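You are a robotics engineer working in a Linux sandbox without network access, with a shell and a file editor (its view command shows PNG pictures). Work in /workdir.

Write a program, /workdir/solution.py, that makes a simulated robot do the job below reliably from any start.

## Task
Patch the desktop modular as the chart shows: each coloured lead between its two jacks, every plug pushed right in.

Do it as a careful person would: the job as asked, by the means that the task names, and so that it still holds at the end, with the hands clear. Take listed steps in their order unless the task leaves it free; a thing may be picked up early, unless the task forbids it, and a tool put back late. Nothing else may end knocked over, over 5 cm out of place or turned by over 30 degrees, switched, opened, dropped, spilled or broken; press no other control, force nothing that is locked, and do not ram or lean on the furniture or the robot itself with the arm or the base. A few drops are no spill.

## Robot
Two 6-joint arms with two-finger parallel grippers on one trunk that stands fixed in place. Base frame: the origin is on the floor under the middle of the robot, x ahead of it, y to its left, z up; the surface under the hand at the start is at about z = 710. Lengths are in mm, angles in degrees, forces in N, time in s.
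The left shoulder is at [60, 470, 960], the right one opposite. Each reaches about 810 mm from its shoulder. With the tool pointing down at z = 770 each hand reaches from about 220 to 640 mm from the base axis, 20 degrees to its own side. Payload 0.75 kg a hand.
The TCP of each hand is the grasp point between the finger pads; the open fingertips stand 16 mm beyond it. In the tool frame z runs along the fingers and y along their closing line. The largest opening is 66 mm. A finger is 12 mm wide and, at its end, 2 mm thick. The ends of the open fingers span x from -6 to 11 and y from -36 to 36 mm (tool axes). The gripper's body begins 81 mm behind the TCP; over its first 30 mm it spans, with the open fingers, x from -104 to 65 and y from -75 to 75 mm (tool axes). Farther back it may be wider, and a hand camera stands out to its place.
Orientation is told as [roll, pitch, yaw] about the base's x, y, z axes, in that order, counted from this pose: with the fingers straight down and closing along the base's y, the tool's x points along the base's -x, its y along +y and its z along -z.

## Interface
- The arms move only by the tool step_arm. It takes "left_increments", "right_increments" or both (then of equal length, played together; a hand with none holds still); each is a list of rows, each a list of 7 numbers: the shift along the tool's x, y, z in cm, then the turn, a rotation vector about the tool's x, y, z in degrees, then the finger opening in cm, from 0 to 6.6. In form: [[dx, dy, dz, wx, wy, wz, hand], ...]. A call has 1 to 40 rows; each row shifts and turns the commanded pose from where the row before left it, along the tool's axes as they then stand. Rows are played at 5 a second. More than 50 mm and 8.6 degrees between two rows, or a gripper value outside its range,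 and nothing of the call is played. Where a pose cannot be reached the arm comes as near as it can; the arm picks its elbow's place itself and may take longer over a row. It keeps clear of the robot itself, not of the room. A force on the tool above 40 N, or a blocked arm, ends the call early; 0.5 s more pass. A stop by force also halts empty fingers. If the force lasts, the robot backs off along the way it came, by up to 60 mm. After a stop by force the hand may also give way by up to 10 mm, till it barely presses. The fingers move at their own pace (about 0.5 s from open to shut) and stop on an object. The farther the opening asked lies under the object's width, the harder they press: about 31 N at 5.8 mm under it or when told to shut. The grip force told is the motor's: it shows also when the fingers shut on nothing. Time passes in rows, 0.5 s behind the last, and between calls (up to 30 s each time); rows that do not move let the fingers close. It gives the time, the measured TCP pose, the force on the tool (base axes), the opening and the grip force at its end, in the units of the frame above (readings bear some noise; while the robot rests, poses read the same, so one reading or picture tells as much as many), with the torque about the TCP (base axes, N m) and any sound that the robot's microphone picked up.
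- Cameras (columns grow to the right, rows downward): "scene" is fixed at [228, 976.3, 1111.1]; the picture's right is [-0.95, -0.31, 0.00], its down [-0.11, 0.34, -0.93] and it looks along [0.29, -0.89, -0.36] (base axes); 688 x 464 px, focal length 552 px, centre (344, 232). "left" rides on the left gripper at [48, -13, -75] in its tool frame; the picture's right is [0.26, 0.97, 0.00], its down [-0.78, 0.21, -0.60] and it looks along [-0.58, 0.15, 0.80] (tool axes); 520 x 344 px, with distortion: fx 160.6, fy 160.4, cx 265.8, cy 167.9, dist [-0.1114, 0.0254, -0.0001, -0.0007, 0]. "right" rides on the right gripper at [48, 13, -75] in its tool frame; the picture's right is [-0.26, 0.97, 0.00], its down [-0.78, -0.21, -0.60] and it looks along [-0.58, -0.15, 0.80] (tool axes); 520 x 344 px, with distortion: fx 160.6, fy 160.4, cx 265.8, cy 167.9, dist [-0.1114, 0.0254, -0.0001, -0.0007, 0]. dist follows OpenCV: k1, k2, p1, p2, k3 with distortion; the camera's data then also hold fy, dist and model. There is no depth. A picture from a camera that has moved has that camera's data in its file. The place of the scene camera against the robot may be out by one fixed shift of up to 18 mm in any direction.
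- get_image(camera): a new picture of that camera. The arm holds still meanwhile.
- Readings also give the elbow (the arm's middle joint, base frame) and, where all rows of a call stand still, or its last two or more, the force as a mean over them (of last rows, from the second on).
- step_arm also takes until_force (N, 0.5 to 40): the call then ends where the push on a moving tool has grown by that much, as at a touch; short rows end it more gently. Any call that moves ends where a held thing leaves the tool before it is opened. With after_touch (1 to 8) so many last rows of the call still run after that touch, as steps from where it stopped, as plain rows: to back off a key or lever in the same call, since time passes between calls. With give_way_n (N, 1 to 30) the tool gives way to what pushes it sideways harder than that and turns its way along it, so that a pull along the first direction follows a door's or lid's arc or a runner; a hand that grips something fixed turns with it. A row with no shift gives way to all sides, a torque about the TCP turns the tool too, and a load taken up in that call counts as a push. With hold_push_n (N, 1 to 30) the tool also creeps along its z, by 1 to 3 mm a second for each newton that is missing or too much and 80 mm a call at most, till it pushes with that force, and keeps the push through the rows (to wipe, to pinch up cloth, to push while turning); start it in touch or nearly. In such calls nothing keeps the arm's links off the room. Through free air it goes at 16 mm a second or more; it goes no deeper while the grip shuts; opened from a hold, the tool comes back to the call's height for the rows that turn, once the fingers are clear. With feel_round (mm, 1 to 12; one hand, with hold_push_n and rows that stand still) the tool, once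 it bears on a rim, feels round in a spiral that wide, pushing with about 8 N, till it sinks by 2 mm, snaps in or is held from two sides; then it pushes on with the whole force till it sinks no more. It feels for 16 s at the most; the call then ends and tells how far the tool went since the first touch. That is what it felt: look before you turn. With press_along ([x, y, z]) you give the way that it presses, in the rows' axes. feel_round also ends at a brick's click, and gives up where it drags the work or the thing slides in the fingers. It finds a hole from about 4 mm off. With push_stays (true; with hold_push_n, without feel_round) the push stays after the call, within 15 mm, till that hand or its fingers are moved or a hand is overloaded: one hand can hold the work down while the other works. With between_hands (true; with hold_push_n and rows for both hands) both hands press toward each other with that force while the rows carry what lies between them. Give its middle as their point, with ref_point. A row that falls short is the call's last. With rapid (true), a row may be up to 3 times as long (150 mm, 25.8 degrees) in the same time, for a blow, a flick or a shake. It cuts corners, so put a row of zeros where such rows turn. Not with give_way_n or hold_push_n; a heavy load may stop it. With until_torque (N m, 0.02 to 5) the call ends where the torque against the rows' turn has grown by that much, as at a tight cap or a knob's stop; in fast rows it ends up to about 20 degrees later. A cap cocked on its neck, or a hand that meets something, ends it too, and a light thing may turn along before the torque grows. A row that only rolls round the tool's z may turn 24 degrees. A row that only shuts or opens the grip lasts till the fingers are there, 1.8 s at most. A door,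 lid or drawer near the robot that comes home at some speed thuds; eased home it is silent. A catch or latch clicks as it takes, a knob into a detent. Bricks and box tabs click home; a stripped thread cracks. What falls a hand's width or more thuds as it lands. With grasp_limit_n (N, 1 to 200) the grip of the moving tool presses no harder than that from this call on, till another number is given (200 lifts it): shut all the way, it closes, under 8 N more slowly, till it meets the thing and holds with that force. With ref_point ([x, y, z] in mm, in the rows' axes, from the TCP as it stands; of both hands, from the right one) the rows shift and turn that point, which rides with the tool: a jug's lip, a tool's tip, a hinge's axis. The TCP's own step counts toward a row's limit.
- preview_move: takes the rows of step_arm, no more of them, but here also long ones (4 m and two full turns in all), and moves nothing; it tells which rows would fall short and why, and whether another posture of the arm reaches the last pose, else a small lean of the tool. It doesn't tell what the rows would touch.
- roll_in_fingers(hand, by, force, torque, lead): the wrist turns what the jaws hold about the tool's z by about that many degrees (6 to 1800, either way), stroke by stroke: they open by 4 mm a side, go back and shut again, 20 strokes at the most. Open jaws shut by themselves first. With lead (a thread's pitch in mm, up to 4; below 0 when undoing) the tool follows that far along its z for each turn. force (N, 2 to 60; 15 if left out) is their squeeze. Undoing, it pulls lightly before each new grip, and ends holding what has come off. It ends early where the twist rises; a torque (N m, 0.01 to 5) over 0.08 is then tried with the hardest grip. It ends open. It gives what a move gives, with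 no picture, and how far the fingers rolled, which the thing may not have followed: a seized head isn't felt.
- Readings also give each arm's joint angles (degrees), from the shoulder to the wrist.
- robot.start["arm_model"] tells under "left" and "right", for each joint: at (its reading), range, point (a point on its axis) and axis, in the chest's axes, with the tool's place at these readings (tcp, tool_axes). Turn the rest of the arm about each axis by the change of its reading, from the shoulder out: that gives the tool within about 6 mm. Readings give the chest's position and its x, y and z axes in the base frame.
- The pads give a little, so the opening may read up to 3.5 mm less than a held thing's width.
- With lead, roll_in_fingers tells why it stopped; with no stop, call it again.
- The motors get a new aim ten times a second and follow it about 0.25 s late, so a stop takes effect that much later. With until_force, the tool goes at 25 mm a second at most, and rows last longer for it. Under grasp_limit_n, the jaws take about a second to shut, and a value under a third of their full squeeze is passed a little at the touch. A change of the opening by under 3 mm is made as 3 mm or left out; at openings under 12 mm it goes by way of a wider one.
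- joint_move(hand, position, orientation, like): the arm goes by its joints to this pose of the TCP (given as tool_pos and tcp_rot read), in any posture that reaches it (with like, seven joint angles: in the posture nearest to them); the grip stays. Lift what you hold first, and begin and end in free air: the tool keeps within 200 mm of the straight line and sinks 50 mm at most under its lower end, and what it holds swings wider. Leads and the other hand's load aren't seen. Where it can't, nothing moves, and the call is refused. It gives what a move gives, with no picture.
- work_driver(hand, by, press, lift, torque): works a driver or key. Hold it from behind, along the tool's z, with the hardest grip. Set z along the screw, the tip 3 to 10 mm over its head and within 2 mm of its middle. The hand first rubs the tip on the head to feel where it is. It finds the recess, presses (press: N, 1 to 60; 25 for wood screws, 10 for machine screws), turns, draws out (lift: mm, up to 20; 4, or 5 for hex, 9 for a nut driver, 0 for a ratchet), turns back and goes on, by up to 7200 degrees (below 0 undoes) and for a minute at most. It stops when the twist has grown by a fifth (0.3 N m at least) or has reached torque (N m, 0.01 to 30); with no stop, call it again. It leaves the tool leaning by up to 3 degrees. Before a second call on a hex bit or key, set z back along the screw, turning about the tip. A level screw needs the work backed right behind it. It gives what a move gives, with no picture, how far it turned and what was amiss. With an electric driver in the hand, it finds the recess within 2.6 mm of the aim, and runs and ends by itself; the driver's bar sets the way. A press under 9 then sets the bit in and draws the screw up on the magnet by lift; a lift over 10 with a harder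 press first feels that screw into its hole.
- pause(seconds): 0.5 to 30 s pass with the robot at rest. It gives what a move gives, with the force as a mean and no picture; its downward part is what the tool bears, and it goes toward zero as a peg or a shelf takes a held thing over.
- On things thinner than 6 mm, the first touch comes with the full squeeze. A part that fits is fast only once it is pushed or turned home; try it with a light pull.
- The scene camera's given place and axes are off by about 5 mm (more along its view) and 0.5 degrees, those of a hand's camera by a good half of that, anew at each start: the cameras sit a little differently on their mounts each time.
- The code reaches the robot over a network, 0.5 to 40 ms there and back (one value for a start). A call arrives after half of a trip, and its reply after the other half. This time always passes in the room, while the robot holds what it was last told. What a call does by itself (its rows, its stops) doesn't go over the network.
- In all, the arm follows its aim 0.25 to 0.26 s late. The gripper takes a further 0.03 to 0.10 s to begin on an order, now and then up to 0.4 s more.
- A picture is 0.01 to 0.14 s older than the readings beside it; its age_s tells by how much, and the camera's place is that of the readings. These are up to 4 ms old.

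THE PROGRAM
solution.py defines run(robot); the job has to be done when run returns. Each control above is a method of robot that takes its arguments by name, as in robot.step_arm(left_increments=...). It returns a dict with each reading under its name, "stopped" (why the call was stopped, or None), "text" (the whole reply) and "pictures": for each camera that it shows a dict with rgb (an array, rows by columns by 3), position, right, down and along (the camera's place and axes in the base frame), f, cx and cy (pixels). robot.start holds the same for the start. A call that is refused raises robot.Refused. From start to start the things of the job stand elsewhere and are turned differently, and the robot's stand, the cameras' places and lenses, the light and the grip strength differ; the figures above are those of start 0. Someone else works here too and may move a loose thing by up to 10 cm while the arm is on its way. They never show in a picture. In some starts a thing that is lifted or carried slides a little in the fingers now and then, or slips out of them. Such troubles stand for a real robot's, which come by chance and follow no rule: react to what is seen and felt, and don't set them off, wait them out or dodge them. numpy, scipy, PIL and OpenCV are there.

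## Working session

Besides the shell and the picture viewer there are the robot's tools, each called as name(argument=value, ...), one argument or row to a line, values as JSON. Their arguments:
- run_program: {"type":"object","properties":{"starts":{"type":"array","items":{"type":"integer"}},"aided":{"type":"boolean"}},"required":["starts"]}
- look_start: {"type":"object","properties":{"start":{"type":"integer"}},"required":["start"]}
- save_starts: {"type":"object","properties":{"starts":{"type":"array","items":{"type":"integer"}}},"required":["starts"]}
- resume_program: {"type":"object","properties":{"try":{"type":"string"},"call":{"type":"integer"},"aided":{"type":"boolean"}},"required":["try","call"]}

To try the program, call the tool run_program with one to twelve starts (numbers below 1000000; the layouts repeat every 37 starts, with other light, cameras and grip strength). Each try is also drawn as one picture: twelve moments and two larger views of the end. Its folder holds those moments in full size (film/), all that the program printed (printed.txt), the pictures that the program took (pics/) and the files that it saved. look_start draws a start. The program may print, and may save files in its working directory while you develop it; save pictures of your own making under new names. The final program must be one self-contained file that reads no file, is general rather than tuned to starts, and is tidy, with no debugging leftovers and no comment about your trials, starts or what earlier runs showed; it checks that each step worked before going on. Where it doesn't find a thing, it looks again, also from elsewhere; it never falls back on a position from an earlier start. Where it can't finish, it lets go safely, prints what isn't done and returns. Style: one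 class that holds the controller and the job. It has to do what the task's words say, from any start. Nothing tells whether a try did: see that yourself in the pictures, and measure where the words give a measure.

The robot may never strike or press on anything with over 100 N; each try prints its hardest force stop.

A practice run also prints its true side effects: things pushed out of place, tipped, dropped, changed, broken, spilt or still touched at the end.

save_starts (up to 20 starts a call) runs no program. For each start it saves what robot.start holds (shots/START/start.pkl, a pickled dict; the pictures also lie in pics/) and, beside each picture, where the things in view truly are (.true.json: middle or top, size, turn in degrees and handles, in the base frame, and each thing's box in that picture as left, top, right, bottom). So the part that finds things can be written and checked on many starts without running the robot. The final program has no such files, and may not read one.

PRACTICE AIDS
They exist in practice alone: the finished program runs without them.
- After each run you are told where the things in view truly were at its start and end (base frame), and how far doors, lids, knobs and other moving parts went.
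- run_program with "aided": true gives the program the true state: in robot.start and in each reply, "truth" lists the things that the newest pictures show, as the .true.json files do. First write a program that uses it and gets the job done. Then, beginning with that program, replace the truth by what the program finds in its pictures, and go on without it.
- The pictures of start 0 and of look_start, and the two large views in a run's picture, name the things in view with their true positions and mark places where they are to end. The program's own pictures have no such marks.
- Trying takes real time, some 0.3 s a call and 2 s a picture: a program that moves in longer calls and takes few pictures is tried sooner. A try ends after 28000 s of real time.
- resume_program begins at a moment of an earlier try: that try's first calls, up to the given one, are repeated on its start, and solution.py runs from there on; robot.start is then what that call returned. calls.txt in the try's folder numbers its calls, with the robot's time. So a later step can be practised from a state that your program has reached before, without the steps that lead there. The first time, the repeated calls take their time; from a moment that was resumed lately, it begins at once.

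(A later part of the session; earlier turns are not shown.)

run_program(
  starts=[45,56,101,102,103,104,105,106,107,108,109,110],
  aided=true,
)

```text
start 45: the program ran to its end; ended at 484 s after 287 calls; force stops 2, the hardest at 45 N; side effects: none; picture: runs/033_start45/film.png
truly, at the start (base frame, mm): blue patch lead middle [556.0, 262.0, 714.0]; blue patch plug middle [701.0, 262.0, 717.0], turned -90.0 degrees; blue patch plug middle [701.0, 222.0, 717.0], turned -90.0 degrees; orange patch lead middle [450.0, 249.0, 713.0]; orange patch plug middle [597.0, 263.0, 717.0], turned -93.0 degrees; orange patch plug middle [596.0, 223.0, 717.0], turned -92.0 degrees; yellow patch lead middle [333.0, 175.0, 713.0]; yellow patch plug middle [481.0, 184.0, 717.0], turned -95.0 degrees; yellow patch plug middle [478.0, 144.0, 717.0], turned -95.0 degrees; purple patch lead middle [420.0, -365.0, 715.0]; purple patch plug middle [568.0, -343.0, 717.0], turned -88.0 degrees; purple patch plug middle [565.0, -382.0, 717.0], turned -87.0 degrees; green patch lead middle [316.0, -396.0, 714.0]; green patch plug middle [462.0, -416.0, 718.0], turned -107.0 degrees; green patch plug middle [452.0, -458.0, 717.0], turned -107.0 degrees; red patch lead middle [574.0, -440.0, 713.0]
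truly, at the end (base frame, mm): blue patch lead middle [556.0, 262.0, 714.0]; blue patch plug middle [701.0, 262.0, 717.0], turned -90.0 degrees; blue patch plug middle [701.0, 222.0, 717.0], turned -90.0 degrees; orange patch lead middle [450.0, 249.0, 713.0]; orange patch plug middle [597.0, 263.0, 717.0], turned -93.0 degrees; orange patch plug middle [596.0, 223.0, 717.0], turned -92.0 degrees; yellow patch lead middle [333.0, 175.0, 713.0]; yellow patch plug middle [481.0, 184.0, 717.0], turned -95.0 degrees; yellow patch plug middle [478.0, 144.0, 717.0], turned -95.0 degrees; purple patch lead middle [400.0, -241.0, 772.0]; purple patch plug middle [384.0, -202.0, 754.0], turned -101.0 degrees; purple patch plug middle [430.0, -261.0, 758.0], turned 30.0 degrees; green patch lead middle [508.0, -454.0, 718.0]; green patch plug middle [437.0, -564.0, 717.0], turned -23.0 degrees; green patch plug middle [378.0, -535.0, 717.0], turned -58.0 degrees; red patch lead middle [573.0, -439.0, 713.0]
truly, parts that move: sequencer tempo knob turns from 0 (shut) to 270 (open) degrees: 135 at the start, 135 to 135 on the way, 135 at the end; oscillator tune knob turns from 0 (shut) to 270 (open) degrees: 135 at the start, 135 to 135 on the way, 135 at the end
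dev cap
seated 1 moves 8 real 763

start 56: the program ran to its end; ended at 323 s after 200 calls; force stops 2, the hardest at 40 N; side effects: none; picture: runs/033_start56/film.png
truly, at the start (base frame, mm): blue patch lead middle [446.0, 506.0, 713.0]; blue patch plug middle [590.0, 472.0, 717.0], turned -111.0 degrees; blue patch plug middle [576.0, 435.0, 717.0], turned -111.0 degrees; orange patch lead middle [457.0, 332.0, 716.0]; orange patch plug middle [592.0, 394.0, 717.0], turned -72.0 degrees; orange patch plug middle [605.0, 345.0, 717.0], turned -76.0 degrees; yellow patch lead middle [506.0, 331.0, 714.0]; yellow patch plug middle [647.0, 265.0, 717.0], turned -124.0 degrees; yellow patch plug middle [608.0, 234.0, 717.0], turned -116.0 degrees; purple patch lead middle [435.0, -232.0, 713.0]; purple patch plug middle [584.0, -224.0, 717.0], turned -98.0 degrees; purple patch plug middle [578.0, -264.0, 717.0], turned -98.0 degrees; green patch lead middle [410.0, -353.0, 713.0]; green patch plug middle [554.0, -318.0, 717.0], turned -84.0 degrees; green patch plug middle [558.0, -358.0, 717.0], turned -84.0 degrees; red patch lead middle [408.0, -435.0, 713.0]
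truly, at the end (base frame, mm): blue patch lead middle [446.0, 506.0, 713.0]; blue patch plug middle [590.0, 472.0, 717.0], turned -111.0 degrees; blue patch plug middle [576.0, 435.0, 717.0], turned -111.0 degrees; orange patch lead middle [457.0, 332.0, 716.0]; orange patch plug middle [592.0, 394.0, 717.0], turned -72.0 degrees; orange patch plug middle [605.0, 345.0, 717.0], turned -76.0 degrees; yellow patch lead middle [506.0, 331.0, 714.0]; yellow patch plug middle [647.0, 265.0, 717.0], turned -124.0 degrees; yellow patch plug middle [608.0, 234.0, 717.0], turned -116.0 degrees; purple patch lead middle [445.0, -73.0, 794.0]; purple patch plug middle [363.0, -85.0, 755.0], turned -143.0 degrees; purple patch plug middle [405.0, -146.0, 754.0], turned 79.0 degrees; green patch lead middle [410.0, -355.0, 713.0]; green patch plug middle [555.0, -314.0, 717.0], turned -84.0 degrees; green patch plug middle [558.0, -363.0, 717.0], turned -80.0 degrees; red patch lead middle [408.0, -435.0, 713.0]
seated 2 moves 4 real 433

start 101: the program ran to its end; ended at 287 s after 179 calls; force stops 1, the hardest at 41 N; side effects: none; picture: runs/033_start101/film.png
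truly, at the start (base frame, mm): blue patch lead middle [355.0, 486.0, 713.0]; blue patch plug middle [496.0, 441.0, 717.0], turned -115.0 degrees; blue patch plug middle [479.0, 405.0, 717.0], turned -115.0 degrees; orange patch lead middle [513.0, 322.0, 713.0]; orange patch plug middle [639.0, 368.0, 717.0], turned -58.0 degrees; orange patch plug middle [661.0, 334.0, 717.0], turned -58.0 degrees; yellow patch lead middle [423.0, 277.0, 713.0]; yellow patch plug middle [571.0, 279.0, 717.0], turned -97.0 degrees; yellow patch plug middle [566.0, 239.0, 717.0], turned -97.0 degrees; purple patch lead middle [511.0, -267.0, 713.0]; purple patch plug middle [650.0, -214.0, 717.0], turned -77.0 degrees; purple patch plug middle [659.0, -253.0, 717.0], turned -77.0 degrees; green patch lead middle [435.0, -335.0, 713.0]; green patch plug middle [580.0, -303.0, 717.0], turned -85.0 degrees; green patch plug middle [583.0, -343.0, 717.0], turned -86.0 degrees; red patch lead middle [419.0, -482.0, 713.0]
truly, at the end (base frame, mm): blue patch lead middle [355.0, 486.0, 713.0]; blue patch plug middle [496.0, 441.0, 717.0], turned -115.0 degrees; blue patch plug middle [479.0, 405.0, 717.0], turned -115.0 degrees; orange patch lead middle [513.0, 325.0, 713.0]; orange patch plug middle [639.0, 368.0, 717.0], turned -58.0 degrees; orange patch plug middle [664.0, 335.0, 717.0], turned -64.0 degrees; yellow patch lead middle [460.0, 126.0, 771.0]; yellow patch plug middle [452.0, 159.0, 754.0], turned 85.0 degrees; yellow patch plug middle [491.0, 95.0, 755.0], turned -25.0 degrees; purple patch lead middle [511.0, -267.0, 713.0]; purple patch plug middle [650.0, -214.0, 717.0], turned -77.0 degrees; purple patch plug middle [659.0, -253.0, 717.0], turned -77.0 degrees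; green patch lead middle [435.0, -335.0, 713.0]; green patch plug middle [580.0, -303.0, 717.0], turned -85.0 degrees; green patch plug middle [583.0, -343.0, 717.0], turned -86.0 degrees; red patch lead middle [419.0, -482.0, 713.0]
seated 2 moves 4 real 436

start 102: the program ran to its end; ended at 423 s after 264 calls; force stops 1, the hardest at 40 N; side effects: none; picture: runs/033_start102/film.png
truly, at the start (base frame, mm): blue patch lead middle [514.0, 468.0, 713.0]; blue patch plug middle [659.0, 498.0, 717.0], turned -86.0 degrees; blue patch plug middle [662.0, 458.0, 717.0], turned -86.0 degrees; orange patch lead middle [533.0, 361.0, 713.0]; orange patch plug middle [672.0, 410.0, 717.0], turned -76.0 degrees; orange patch plug middle [681.0, 371.0, 717.0], turned -81.0 degrees; yellow patch lead middle [437.0, 291.0, 713.0]; yellow patch plug middle [585.0, 302.0, 717.0], turned -89.0 degrees; yellow patch plug middle [583.0, 287.0, 717.0], turned -86.0 degrees; purple patch lead middle [453.0, -179.0, 713.0]; purple patch plug middle [603.0, -185.0, 717.0], turned -108.0 degrees; purple patch plug middle [591.0, -223.0, 717.0], turned -108.0 degrees; green patch lead middle [359.0, -275.0, 715.0]; green patch plug middle [507.0, -265.0, 717.0], turned -94.0 degrees; green patch plug middle [503.0, -323.0, 717.0], turned -106.0 degrees; red patch lead middle [480.0, -312.0, 713.0]
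truly, at the end (base frame, mm): blue patch lead middle [514.0, 468.0, 713.0]; blue patch plug middle [659.0, 498.0, 717.0], turned -86.0 degrees; blue patch plug middle [662.0, 458.0, 717.0], turned -86.0 degrees; orange patch lead middle [530.0, 360.0, 713.0]; orange patch plug middle [668.0, 410.0, 717.0], turned -77.0 degrees; orange patch plug middle [680.0, 372.0, 717.0], turned -80.0 degrees; yellow patch lead middle [370.0, 143.0, 782.0]; yellow patch plug middle [455.0, 142.0, 755.0], turned -103.0 degrees; yellow patch plug middle [415.0, 205.0, 754.0], turned 38.0 degrees; purple patch lead middle [453.0, -179.0, 713.0]; purple patch plug middle [603.0, -185.0, 717.0], turned -108.0 degrees; purple patch plug middle [591.0, -223.0, 717.0], turned -108.0 degrees; green patch lead middle [359.0, -275.0, 715.0]; green patch plug middle [507.0, -265.0, 717.0], turned -94.0 degrees; green patch plug middle [503.0, -323.0, 717.0], turned -106.0 degrees; red patch lead middle [480.0, -312.0, 713.0]
seated 2 moves 7 real 726

start 103: the program ran to its end; ended at 527 s after 334 calls; force stops 1, the hardest at 40 N; side effects: none; picture: runs/033_start103/film.png
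truly, at the start (base frame, mm): blue patch lead middle [420.0, 277.0, 716.0]; blue patch plug middle [536.0, 368.0, 717.0], turned -60.0 degrees; blue patch plug middle [557.0, 334.0, 717.0], turned -58.0 degrees; orange patch lead middle [403.0, 265.0, 714.0]; orange patch plug middle [550.0, 279.0, 717.0], turned -97.0 degrees; orange patch plug middle [548.0, 235.0, 717.0], turned -88.0 degrees; yellow patch lead middle [399.0, 173.0, 713.0]; yellow patch plug middle [547.0, 173.0, 717.0], turned -98.0 degrees; yellow patch plug middle [542.0, 133.0, 717.0], turned -98.0 degrees; purple patch lead middle [464.0, -341.0, 713.0]; purple patch plug middle [612.0, -333.0, 717.0], turned -95.0 degrees; purple patch plug middle [608.0, -373.0, 717.0], turned -95.0 degrees; green patch lead middle [373.0, -447.0, 715.0]; green patch plug middle [526.0, -417.0, 717.0], turned -85.0 degrees; green patch plug middle [511.0, -456.0, 717.0], turned -77.0 degrees; red patch lead middle [450.0, -518.0, 714.0]
truly, at the end (base frame, mm): blue patch lead middle [420.0, 277.0, 716.0]; blue patch plug middle [536.0, 368.0, 717.0], turned -60.0 degrees; blue patch plug middle [558.0, 334.0, 717.0], turned -58.0 degrees; orange patch lead middle [403.0, 265.0, 714.0]; orange patch plug middle [550.0, 279.0, 717.0], turned -97.0 degrees; orange patch plug middle [548.0, 234.0, 717.0], turned -89.0 degrees; yellow patch lead middle [518.0, 32.0, 778.0]; yellow patch plug middle [450.0, 52.0, 755.0], turned 85.0 degrees; yellow patch plug middle [496.0, -7.0, 754.0], turned -98.0 degrees; purple patch lead middle [464.0, -341.0, 713.0]; purple patch plug middle [612.0, -333.0, 717.0], turned -95.0 degrees; purple patch plug middle [608.0, -373.0, 717.0], turned -95.0 degrees;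 green patch lead middle [373.0, -447.0, 715.0]; green patch plug middle [526.0, -417.0, 717.0], turned -85.0 degrees; green patch plug middle [511.0, -456.0, 717.0], turned -77.0 degrees; red patch lead middle [450.0, -518.0, 714.0]
truly, parts that move: amplifier gain knob turns from 0 (shut) to 270 (open) degrees: 135 at the start, 135 to 135 on the way, 135 at the end; envelope decay knob turns from 0 (shut) to 270 (open) degrees: 135 at the start, 135 to 135 on the way, 135 at the end; wobbler rate knob turns from 0 (shut) to 270 (open) degrees: 135 at the start, 135 to 135 on the way, 135 at the end; sequencer tempo knob turns from 0 (shut) to 270 (open) degrees: 135 at the start, 135 to 135 on the way, 135 at the end; oscillator tune knob turns from 0 (shut) to 270 (open) degrees: 135 at the start, 135 to 135 on the way, 135 at the end
seated 2 moves 6 real 848

start 104: the program ran to its end; ended at 352 s after 209 calls; force stops 1, the hardest at 40 N; side effects: none; picture: runs/033_start104/film.png
truly, at the start (base frame, mm): blue patch lead middle [406.0, 476.0, 713.0]; blue patch plug middle [550.0, 509.0, 717.0], turned -85.0 degrees; blue patch plug middle [554.0, 469.0, 717.0], turned -85.0 degrees; orange patch lead middle [427.0, 350.0, 713.0]; orange patch plug middle [565.0, 406.0, 717.0], turned -72.0 degrees; orange patch plug middle [572.0, 373.0, 717.0], turned -74.0 degrees; yellow patch lead middle [377.0, 268.0, 724.0]; yellow patch plug middle [527.0, 289.0, 717.0], turned 107.0 degrees; yellow patch plug middle [514.0, 264.0, 717.0], turned 78.0 degrees; purple patch lead middle [485.0, -208.0, 714.0]; purple patch plug middle [622.0, -154.0, 717.0], turned -74.0 degrees; purple patch plug middle [633.0, -192.0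, 717.0], turned -81.0 degrees; green patch lead middle [443.0, -230.0, 715.0]; green patch plug middle [591.0, -251.0, 717.0], turned -108.0 degrees; green patch plug middle [573.0, -301.0, 717.0], turned -107.0 degrees; red patch lead middle [315.0, -315.0, 713.0]
truly, at the end (base frame, mm): blue patch lead middle [406.0, 476.0, 713.0]; blue patch plug middle [550.0, 509.0, 717.0], turned -85.0 degrees; blue patch plug middle [554.0, 469.0, 717.0], turned -85.0 degrees; orange patch lead middle [427.0, 351.0, 713.0]; orange patch plug middle [565.0, 406.0, 717.0], turned -72.0 degrees; orange patch plug middle [571.0, 377.0, 717.0], turned -75.0 degrees; yellow patch lead middle [343.0, 150.0, 766.0]; yellow patch plug middle [378.0, 198.0, 755.0], turned -95.0 degrees; yellow patch plug middle [423.0, 138.0, 754.0], turned -65.0 degrees; purple patch lead middle [485.0, -208.0, 714.0]; purple patch plug middle [622.0, -154.0, 717.0], turned -74.0 degrees; purple patch plug middle [633.0, -192.0, 717.0], turned -81.0 degrees; green patch lead middle [443.0, -230.0, 715.0]; red patch lead middle [315.0, -315.0, 713.0]; red patch plug middle [460.0, -349.0, 717.0], turned -111.0 degrees; red patch plug middle [445.0, -387.0, 717.0], turned -111.0 degrees
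seated 2 moves 5 real 537

start 105: the program ran to its end; ended at 290 s after 175 calls; force stops 1, the hardest at 42 N; side effects: none; picture: runs/033_start105/film.png
truly, at the start (base frame, mm): blue patch lead middle [507.0, 396.0, 718.0]; blue patch plug middle [644.0, 446.0, 717.0], turned -76.0 degrees; blue patch plug middle [654.0, 408.0, 717.0], turned -76.0 degrees; orange patch lead middle [406.0, 388.0, 713.0]; orange patch plug middle [552.0, 366.0, 717.0], turned -106.0 degrees; orange patch plug middle [541.0, 328.0, 717.0], turned -106.0 degrees; yellow patch lead middle [442.0, 264.0, 713.0]; yellow patch plug middle [589.0, 286.0, 717.0], turned -89.0 degrees; yellow patch plug middle [589.0, 246.0, 717.0], turned -89.0 degrees; purple patch lead middle [426.0, -262.0, 713.0]; purple patch plug middle [570.0, -227.0, 717.0], turned -84.0 degrees; purple patch plug middle [574.0, -267.0, 717.0], turned -84.0 degrees; green patch lead middle [538.0, -383.0, 713.0]; green patch plug middle [661.0, -328.0, 717.0], turned -54.0 degrees; green patch plug middle [684.0, -361.0, 717.0], turned -54.0 degrees; red patch lead middle [419.0, -453.0, 713.0]
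truly, at the end (base frame, mm): blue patch lead middle [507.0, 396.0, 718.0]; blue patch plug middle [644.0, 446.0, 717.0], turned -76.0 degrees; blue patch plug middle [654.0, 408.0, 717.0], turned -76.0 degrees; orange patch lead middle [406.0, 388.0, 713.0]; orange patch plug middle [552.0, 366.0, 717.0], turned -106.0 degrees; orange patch plug middle [541.0, 328.0, 717.0], turned -106.0 degrees; yellow patch lead middle [442.0, 264.0, 713.0]; yellow patch plug middle [589.0, 286.0, 717.0], turned -89.0 degrees; yellow patch plug middle [589.0, 246.0, 717.0], turned -89.0 degrees; purple patch lead middle [514.0, -70.0, 817.0]; purple patch plug middle [431.0, -85.0, 754.0], turned -174.0 degrees; purple patch plug middle [470.0, -149.0, 754.0], turned 110.0 degrees; green patch lead middle [538.0, -383.0, 713.0]; green patch plug middle [661.0, -328.0, 717.0], turned -54.0 degrees; green patch plug middle [684.0, -361.0, 717.0], turned -54.0 degrees; red patch lead middle [419.0, -453.0, 713.0]
seated 2 moves 4 real 374

start 106: the program ran to its end; ended at 341 s after 195 calls; force stops 0; side effects: none; picture: runs/033_start106/film.png
truly, at the start (base frame, mm): blue patch lead middle [441.0, 333.0, 713.0]; blue patch plug middle [570.0, 396.0, 717.0], turned -63.0 degrees; blue patch plug middle [588.0, 361.0, 717.0], turned -63.0 degrees; orange patch lead middle [317.0, 274.0, 713.0]; orange patch plug middle [464.0, 295.0, 717.0], turned -90.0 degrees; orange patch plug middle [464.0, 255.0, 717.0], turned -90.0 degrees; yellow patch lead middle [383.0, 205.0, 713.0]; yellow patch plug middle [530.0, 225.0, 717.0], turned -90.0 degrees; yellow patch plug middle [530.0, 185.0, 717.0], turned -90.0 degrees; purple patch lead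 middle [409.0, -324.0, 713.0]; purple patch plug middle [551.0, -283.0, 717.0], turned -82.0 degrees; purple patch plug middle [557.0, -323.0, 717.0], turned -82.0 degrees; green patch lead middle [381.0, -396.0, 713.0]; green patch plug middle [527.0, -370.0, 717.0], turned -88.0 degrees; green patch plug middle [529.0, -410.0, 717.0], turned -88.0 degrees; red patch lead middle [297.0, -545.0, 713.0]
truly, at the end (base frame, mm): blue patch lead middle [440.0, 333.0, 713.0]; blue patch plug middle [570.0, 396.0, 717.0], turned -63.0 degrees; blue patch plug middle [587.0, 360.0, 717.0], turned -66.0 degrees; orange patch lead middle [318.0, 272.0, 713.0]; orange patch plug middle [466.0, 289.0, 717.0], turned -89.0 degrees; orange patch plug middle [464.0, 255.0, 717.0], turned -90.0 degrees; yellow patch lead middle [469.0, 59.0, 774.0]; yellow patch plug middle [387.0, 106.0, 754.0], turned 80.0 degrees; yellow patch plug middle [432.0, 46.0, 754.0], turned -46.0 degrees; purple patch lead middle [409.0, -324.0, 713.0]; purple patch plug middle [551.0, -283.0, 717.0], turned -82.0 degrees; purple patch plug middle [557.0, -323.0, 717.0], turned -82.0 degrees; green patch lead middle [381.0, -396.0, 713.0]; green patch plug middle [527.0, -370.0, 717.0], turned -88.0 degrees; green patch plug middle [529.0, -410.0, 717.0], turned -88.0 degrees; red patch lead middle [297.0, -545.0, 713.0]
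seated 2 moves 4 real 456

start 107: the program ran to its end; ended at 427 s after 246 calls; force stops 0; side effects: none; picture: runs/033_start107/film.png
truly, at the start (base frame, mm): blue patch lead middle [491.0, 260.0, 715.0]; blue patch plug middle [595.0, 366.0, 717.0], turned -55.0 degrees; blue patch plug middle [619.0, 336.0, 717.0], turned -52.0 degrees; orange patch lead middle [415.0, 206.0, 718.0]; orange patch plug middle [558.0, 247.0, 716.0], turned 105.0 degrees; orange patch plug middle [556.0, 190.0, 719.0], turned 78.0 degrees; yellow patch lead middle [433.0, 155.0, 713.0]; yellow patch plug middle [580.0, 175.0, 717.0], turned -90.0 degrees; yellow patch plug middle [580.0, 135.0, 717.0], turned -90.0 degrees; purple patch lead middle [443.0, -342.0, 713.0]; purple patch plug middle [589.0, -315.0, 717.0], turned -87.0 degrees; purple patch plug middle [591.0, -355.0, 717.0], turned -87.0 degrees; green patch lead middle [538.0, -480.0, 713.0]; green patch plug middle [670.0, -423.0, 717.0], turned -65.0 degrees; green patch plug middle [687.0, -460.0, 717.0], turned -65.0 degrees; red patch lead middle [332.0, -501.0, 713.0]
truly, at the end (base frame, mm): blue patch lead middle [495.0, 256.0, 715.0]; blue patch plug middle [595.0, 365.0, 717.0], turned -54.0 degrees; blue patch plug middle [619.0, 336.0, 717.0], turned -51.0 degrees; orange patch lead middle [423.0, 200.0, 717.0]; orange patch plug middle [561.0, 246.0, 717.0], turned 113.0 degrees; orange patch plug middle [568.0, 190.0, 719.0], turned 84.0 degrees; yellow patch lead middle [480.0, -26.0, 789.0]; yellow patch plug middle [524.0, 4.0, 765.0], turned 154.0 degrees; yellow patch plug middle [483.0, 66.0, 754.0], turned 76.0 degrees; purple patch lead middle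 [443.0, -342.0, 713.0]; purple patch plug middle [589.0, -315.0, 717.0], turned -87.0 degrees; purple patch plug middle [591.0, -355.0, 717.0], turned -87.0 degrees; green patch lead middle [538.0, -480.0, 713.0]; green patch plug middle [670.0, -423.0, 717.0], turned -65.0 degrees; green patch plug middle [687.0, -460.0, 717.0], turned -65.0 degrees; red patch lead middle [332.0, -501.0, 713.0]
truly, parts that move: envelope decay knob turns from 0 (shut) to 270 (open) degrees: 135 at the start, 135 to 135 on the way, 135 at the end; amplifier gain knob turns from 0 (shut) to 270 (open) degrees: 135 at the start, 135 to 135 on the way, 135 at the end; filter colour knob turns from 0 (shut) to 270 (open) degrees: 135 at the start, 135 to 135 on the way, 135 at the end; wobbler rate knob turns from 0 (shut) to 270 (open) degrees: 135 at the start, 135 to 135 on the way, 135 at the end
dev cap
seated 1 moves 8 real 602

start 108: the program ran to its end; ended at 343 s after 211 calls; force stops 1, the hardest at 40 N; side effects: none; picture: runs/033_start108/film.png
truly, at the start (base frame, mm): blue patch lead middle [483.0, 453.0, 713.0]; blue patch plug middle [631.0, 456.0, 717.0], turned -96.0 degrees; blue patch plug middle [627.0, 417.0, 717.0], turned -96.0 degrees; orange patch lead middle [412.0, 350.0, 713.0]; orange patch plug middle [559.0, 363.0, 717.0], turned -93.0 degrees; orange patch plug middle [557.0, 323.0, 717.0], turned -93.0 degrees; yellow patch lead middle [404.0, 260.0, 713.0]; yellow patch plug middle [549.0, 289.0, 717.0], turned -86.0 degrees; yellow patch plug middle [552.0, 249.0, 717.0], turned -86.0 degrees; purple patch lead middle [551.0, -174.0, 739.0]; purple patch plug middle [687.0, -218.0, 717.0], turned -119.0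 degrees; purple patch plug middle [668.0, -252.0, 717.0], turned -119.0 degrees; green patch lead middle [391.0, -284.0, 713.0]; green patch plug middle [537.0, -311.0, 717.0], turned -108.0 degrees; green patch plug middle [524.0, -349.0, 717.0], turned -108.0 degrees; red patch lead middle [537.0, -410.0, 713.0]
truly, at the end (base frame, mm): blue patch lead middle [483.0, 453.0, 713.0]; blue patch plug middle [631.0, 456.0, 717.0], turned -96.0 degrees; blue patch plug middle [627.0, 417.0, 717.0], turned -96.0 degrees; orange patch lead middle [412.0, 350.0, 713.0]; orange patch plug middle [559.0, 363.0, 717.0], turned -93.0 degrees; orange patch plug middle [557.0, 323.0, 717.0], turned -93.0 degrees; yellow patch lead middle [404.0, 260.0, 713.0]; yellow patch plug middle [549.0, 289.0, 717.0], turned -86.0 degrees; yellow patch plug middle [552.0, 249.0, 717.0], turned -86.0 degrees; purple patch lead middle [458.0, -52.0, 795.0]; purple patch plug middle [447.0, -151.0, 754.0], turned 120.0 degrees; purple patch plug middle [411.0, -86.0, 754.0], turned 29.0 degrees; green patch lead middle [389.0, -285.0, 713.0]; green patch plug middle [534.0, -312.0, 717.0], turned -107.0 degrees; green patch plug middle [524.0, -350.0, 717.0], turned -106.0 degrees; red patch lead middle [537.0, -410.0, 713.0]
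seated 2 moves 4 real 529

start 109: the program ran to its end; ended at 348 s after 221 calls; force stops 1, the hardest at 40 N; side effects: none; picture: runs/033_start109/film.png
truly, at the start (base frame, mm): blue patch lead middle [494.0, 269.0, 714.0]; blue patch plug middle [642.0, 252.0, 717.0], turned -104.0 degrees; blue patch plug middle [631.0, 213.0, 717.0], turned -105.0 degrees; orange patch lead middle [387.0, 314.0, 713.0]; orange patch plug middle [535.0, 304.0, 717.0], turned -102.0 degrees; orange patch plug middle [527.0, 265.0, 717.0], turned -102.0 degrees; yellow patch lead middle [366.0, 207.0, 713.0]; yellow patch plug middle [513.0, 225.0, 717.0], turned -91.0 degrees; yellow patch plug middle [513.0, 185.0, 717.0], turned -91.0 degrees; purple patch lead middle [393.0, -320.0, 713.0]; purple patch plug middle [537.0, -279.0, 717.0], turned -82.0 degrees; purple patch plug middle [541.0, -319.0, 717.0], turned -82.0 degrees; green patch lead middle [293.0, -421.0, 714.0]; green patch plug middle [437.0, -391.0, 717.0], turned 105.0 degrees; green patch plug middle [437.0, -414.0, 720.0], turned 89.0 degrees; red patch lead middle [499.0, -427.0, 713.0]
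truly, at the end (base frame, mm): blue patch lead middle [494.0, 272.0, 714.0]; blue patch plug middle [639.0, 253.0, 717.0], turned -109.0 degrees; blue patch plug middle [632.0, 214.0, 717.0], turned -105.0 degrees; orange patch lead middle [387.0, 310.0, 713.0]; orange patch plug middle [535.0, 304.0, 717.0], turned -103.0 degrees; orange patch plug middle [529.0, 276.0, 717.0], turned -95.0 degrees; yellow patch lead middle [413.0, 85.0, 777.0]; yellow patch plug middle [382.0, 114.0, 754.0], turned 80.0 degrees; yellow patch plug middle [426.0, 52.0, 755.0], turned -16.0 degrees; purple patch lead middle [393.0, -320.0, 713.0]; purple patch plug middle [537.0, -279.0, 717.0], turned -82.0 degrees; purple patch plug middle [541.0, -319.0, 717.0], turned -82.0 degrees; green patch lead middle [293.0, -421.0, 714.0]; green patch plug middle [437.0, -391.0, 717.0], turned 105.0 degrees; green patch plug middle [437.0, -414.0, 720.0], turned 89.0 degrees; red patch lead middle [499.0, -427.0, 713.0]
seated 2 moves 4 real 541

start 110: the program ran to its end; ended at 307 s after 184 calls; force stops 1, the hardest at 43 N; side effects: none; picture: runs/033_start110/film.png
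truly, at the start (base frame, mm): blue patch lead middle [479.0, 507.0, 713.0]; blue patch plug middle [619.0, 457.0, 717.0], turned -117.0 degrees; blue patch plug middle [601.0, 421.0, 717.0], turned -117.0 degrees; orange patch lead middle [538.0, 320.0, 713.0]; orange patch plug middle [687.0, 314.0, 717.0], turned -100.0 degrees; orange patch plug middle [679.0, 274.0, 717.0], turned -100.0 degrees; yellow patch lead middle [428.0, 284.0, 713.0]; yellow patch plug middle [576.0, 284.0, 717.0], turned -98.0 degrees; yellow patch plug middle [571.0, 244.0, 717.0], turned -98.0 degrees; purple patch lead middle [433.0, -255.0, 713.0]; purple patch plug middle [580.0, -235.0, 717.0], turned -90.0 degrees; purple patch plug middle [580.0, -275.0, 717.0], turned -90.0 degrees; green patch lead middle [535.0, -314.0, 713.0]; green patch plug middle [683.0, -314.0, 717.0], turned -98.0 degrees; green patch plug middle [678.0, -353.0, 717.0], turned -98.0 degrees; red patch lead middle [336.0, -362.0, 713.0]
truly, at the end (base frame, mm): blue patch lead middle [479.0, 507.0, 713.0]; blue patch plug middle [619.0, 457.0, 717.0], turned -117.0 degrees; blue patch plug middle [601.0, 421.0, 717.0], turned -117.0 degrees; orange patch lead middle [538.0, 320.0, 713.0]; orange patch plug middle [687.0, 314.0, 717.0], turned -100.0 degrees; orange patch plug middle [679.0, 274.0, 717.0], turned -100.0 degrees; yellow patch lead middle [428.0, 284.0, 713.0]; yellow patch plug middle [576.0, 284.0, 717.0], turned -98.0 degrees; yellow patch plug middle [571.0, 244.0, 717.0], turned -98.0 degrees; purple patch lead middle [491.0, -73.0, 789.0]; purple patch plug middle [417.0, -87.0, 754.0], turned -107.0 degrees; purple patch plug middle [453.0, -152.0, 754.0], turned 101.0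 degrees; green patch lead middle [533.0, -316.0, 713.0]; green patch plug middle [684.0, -314.0, 717.0], turned -96.0 degrees; green patch plug middle [674.0, -353.0, 717.0], turned -95.0 degrees; red patch lead middle [336.0, -362.0, 713.0]
seated 2 moves 4 real 404
```

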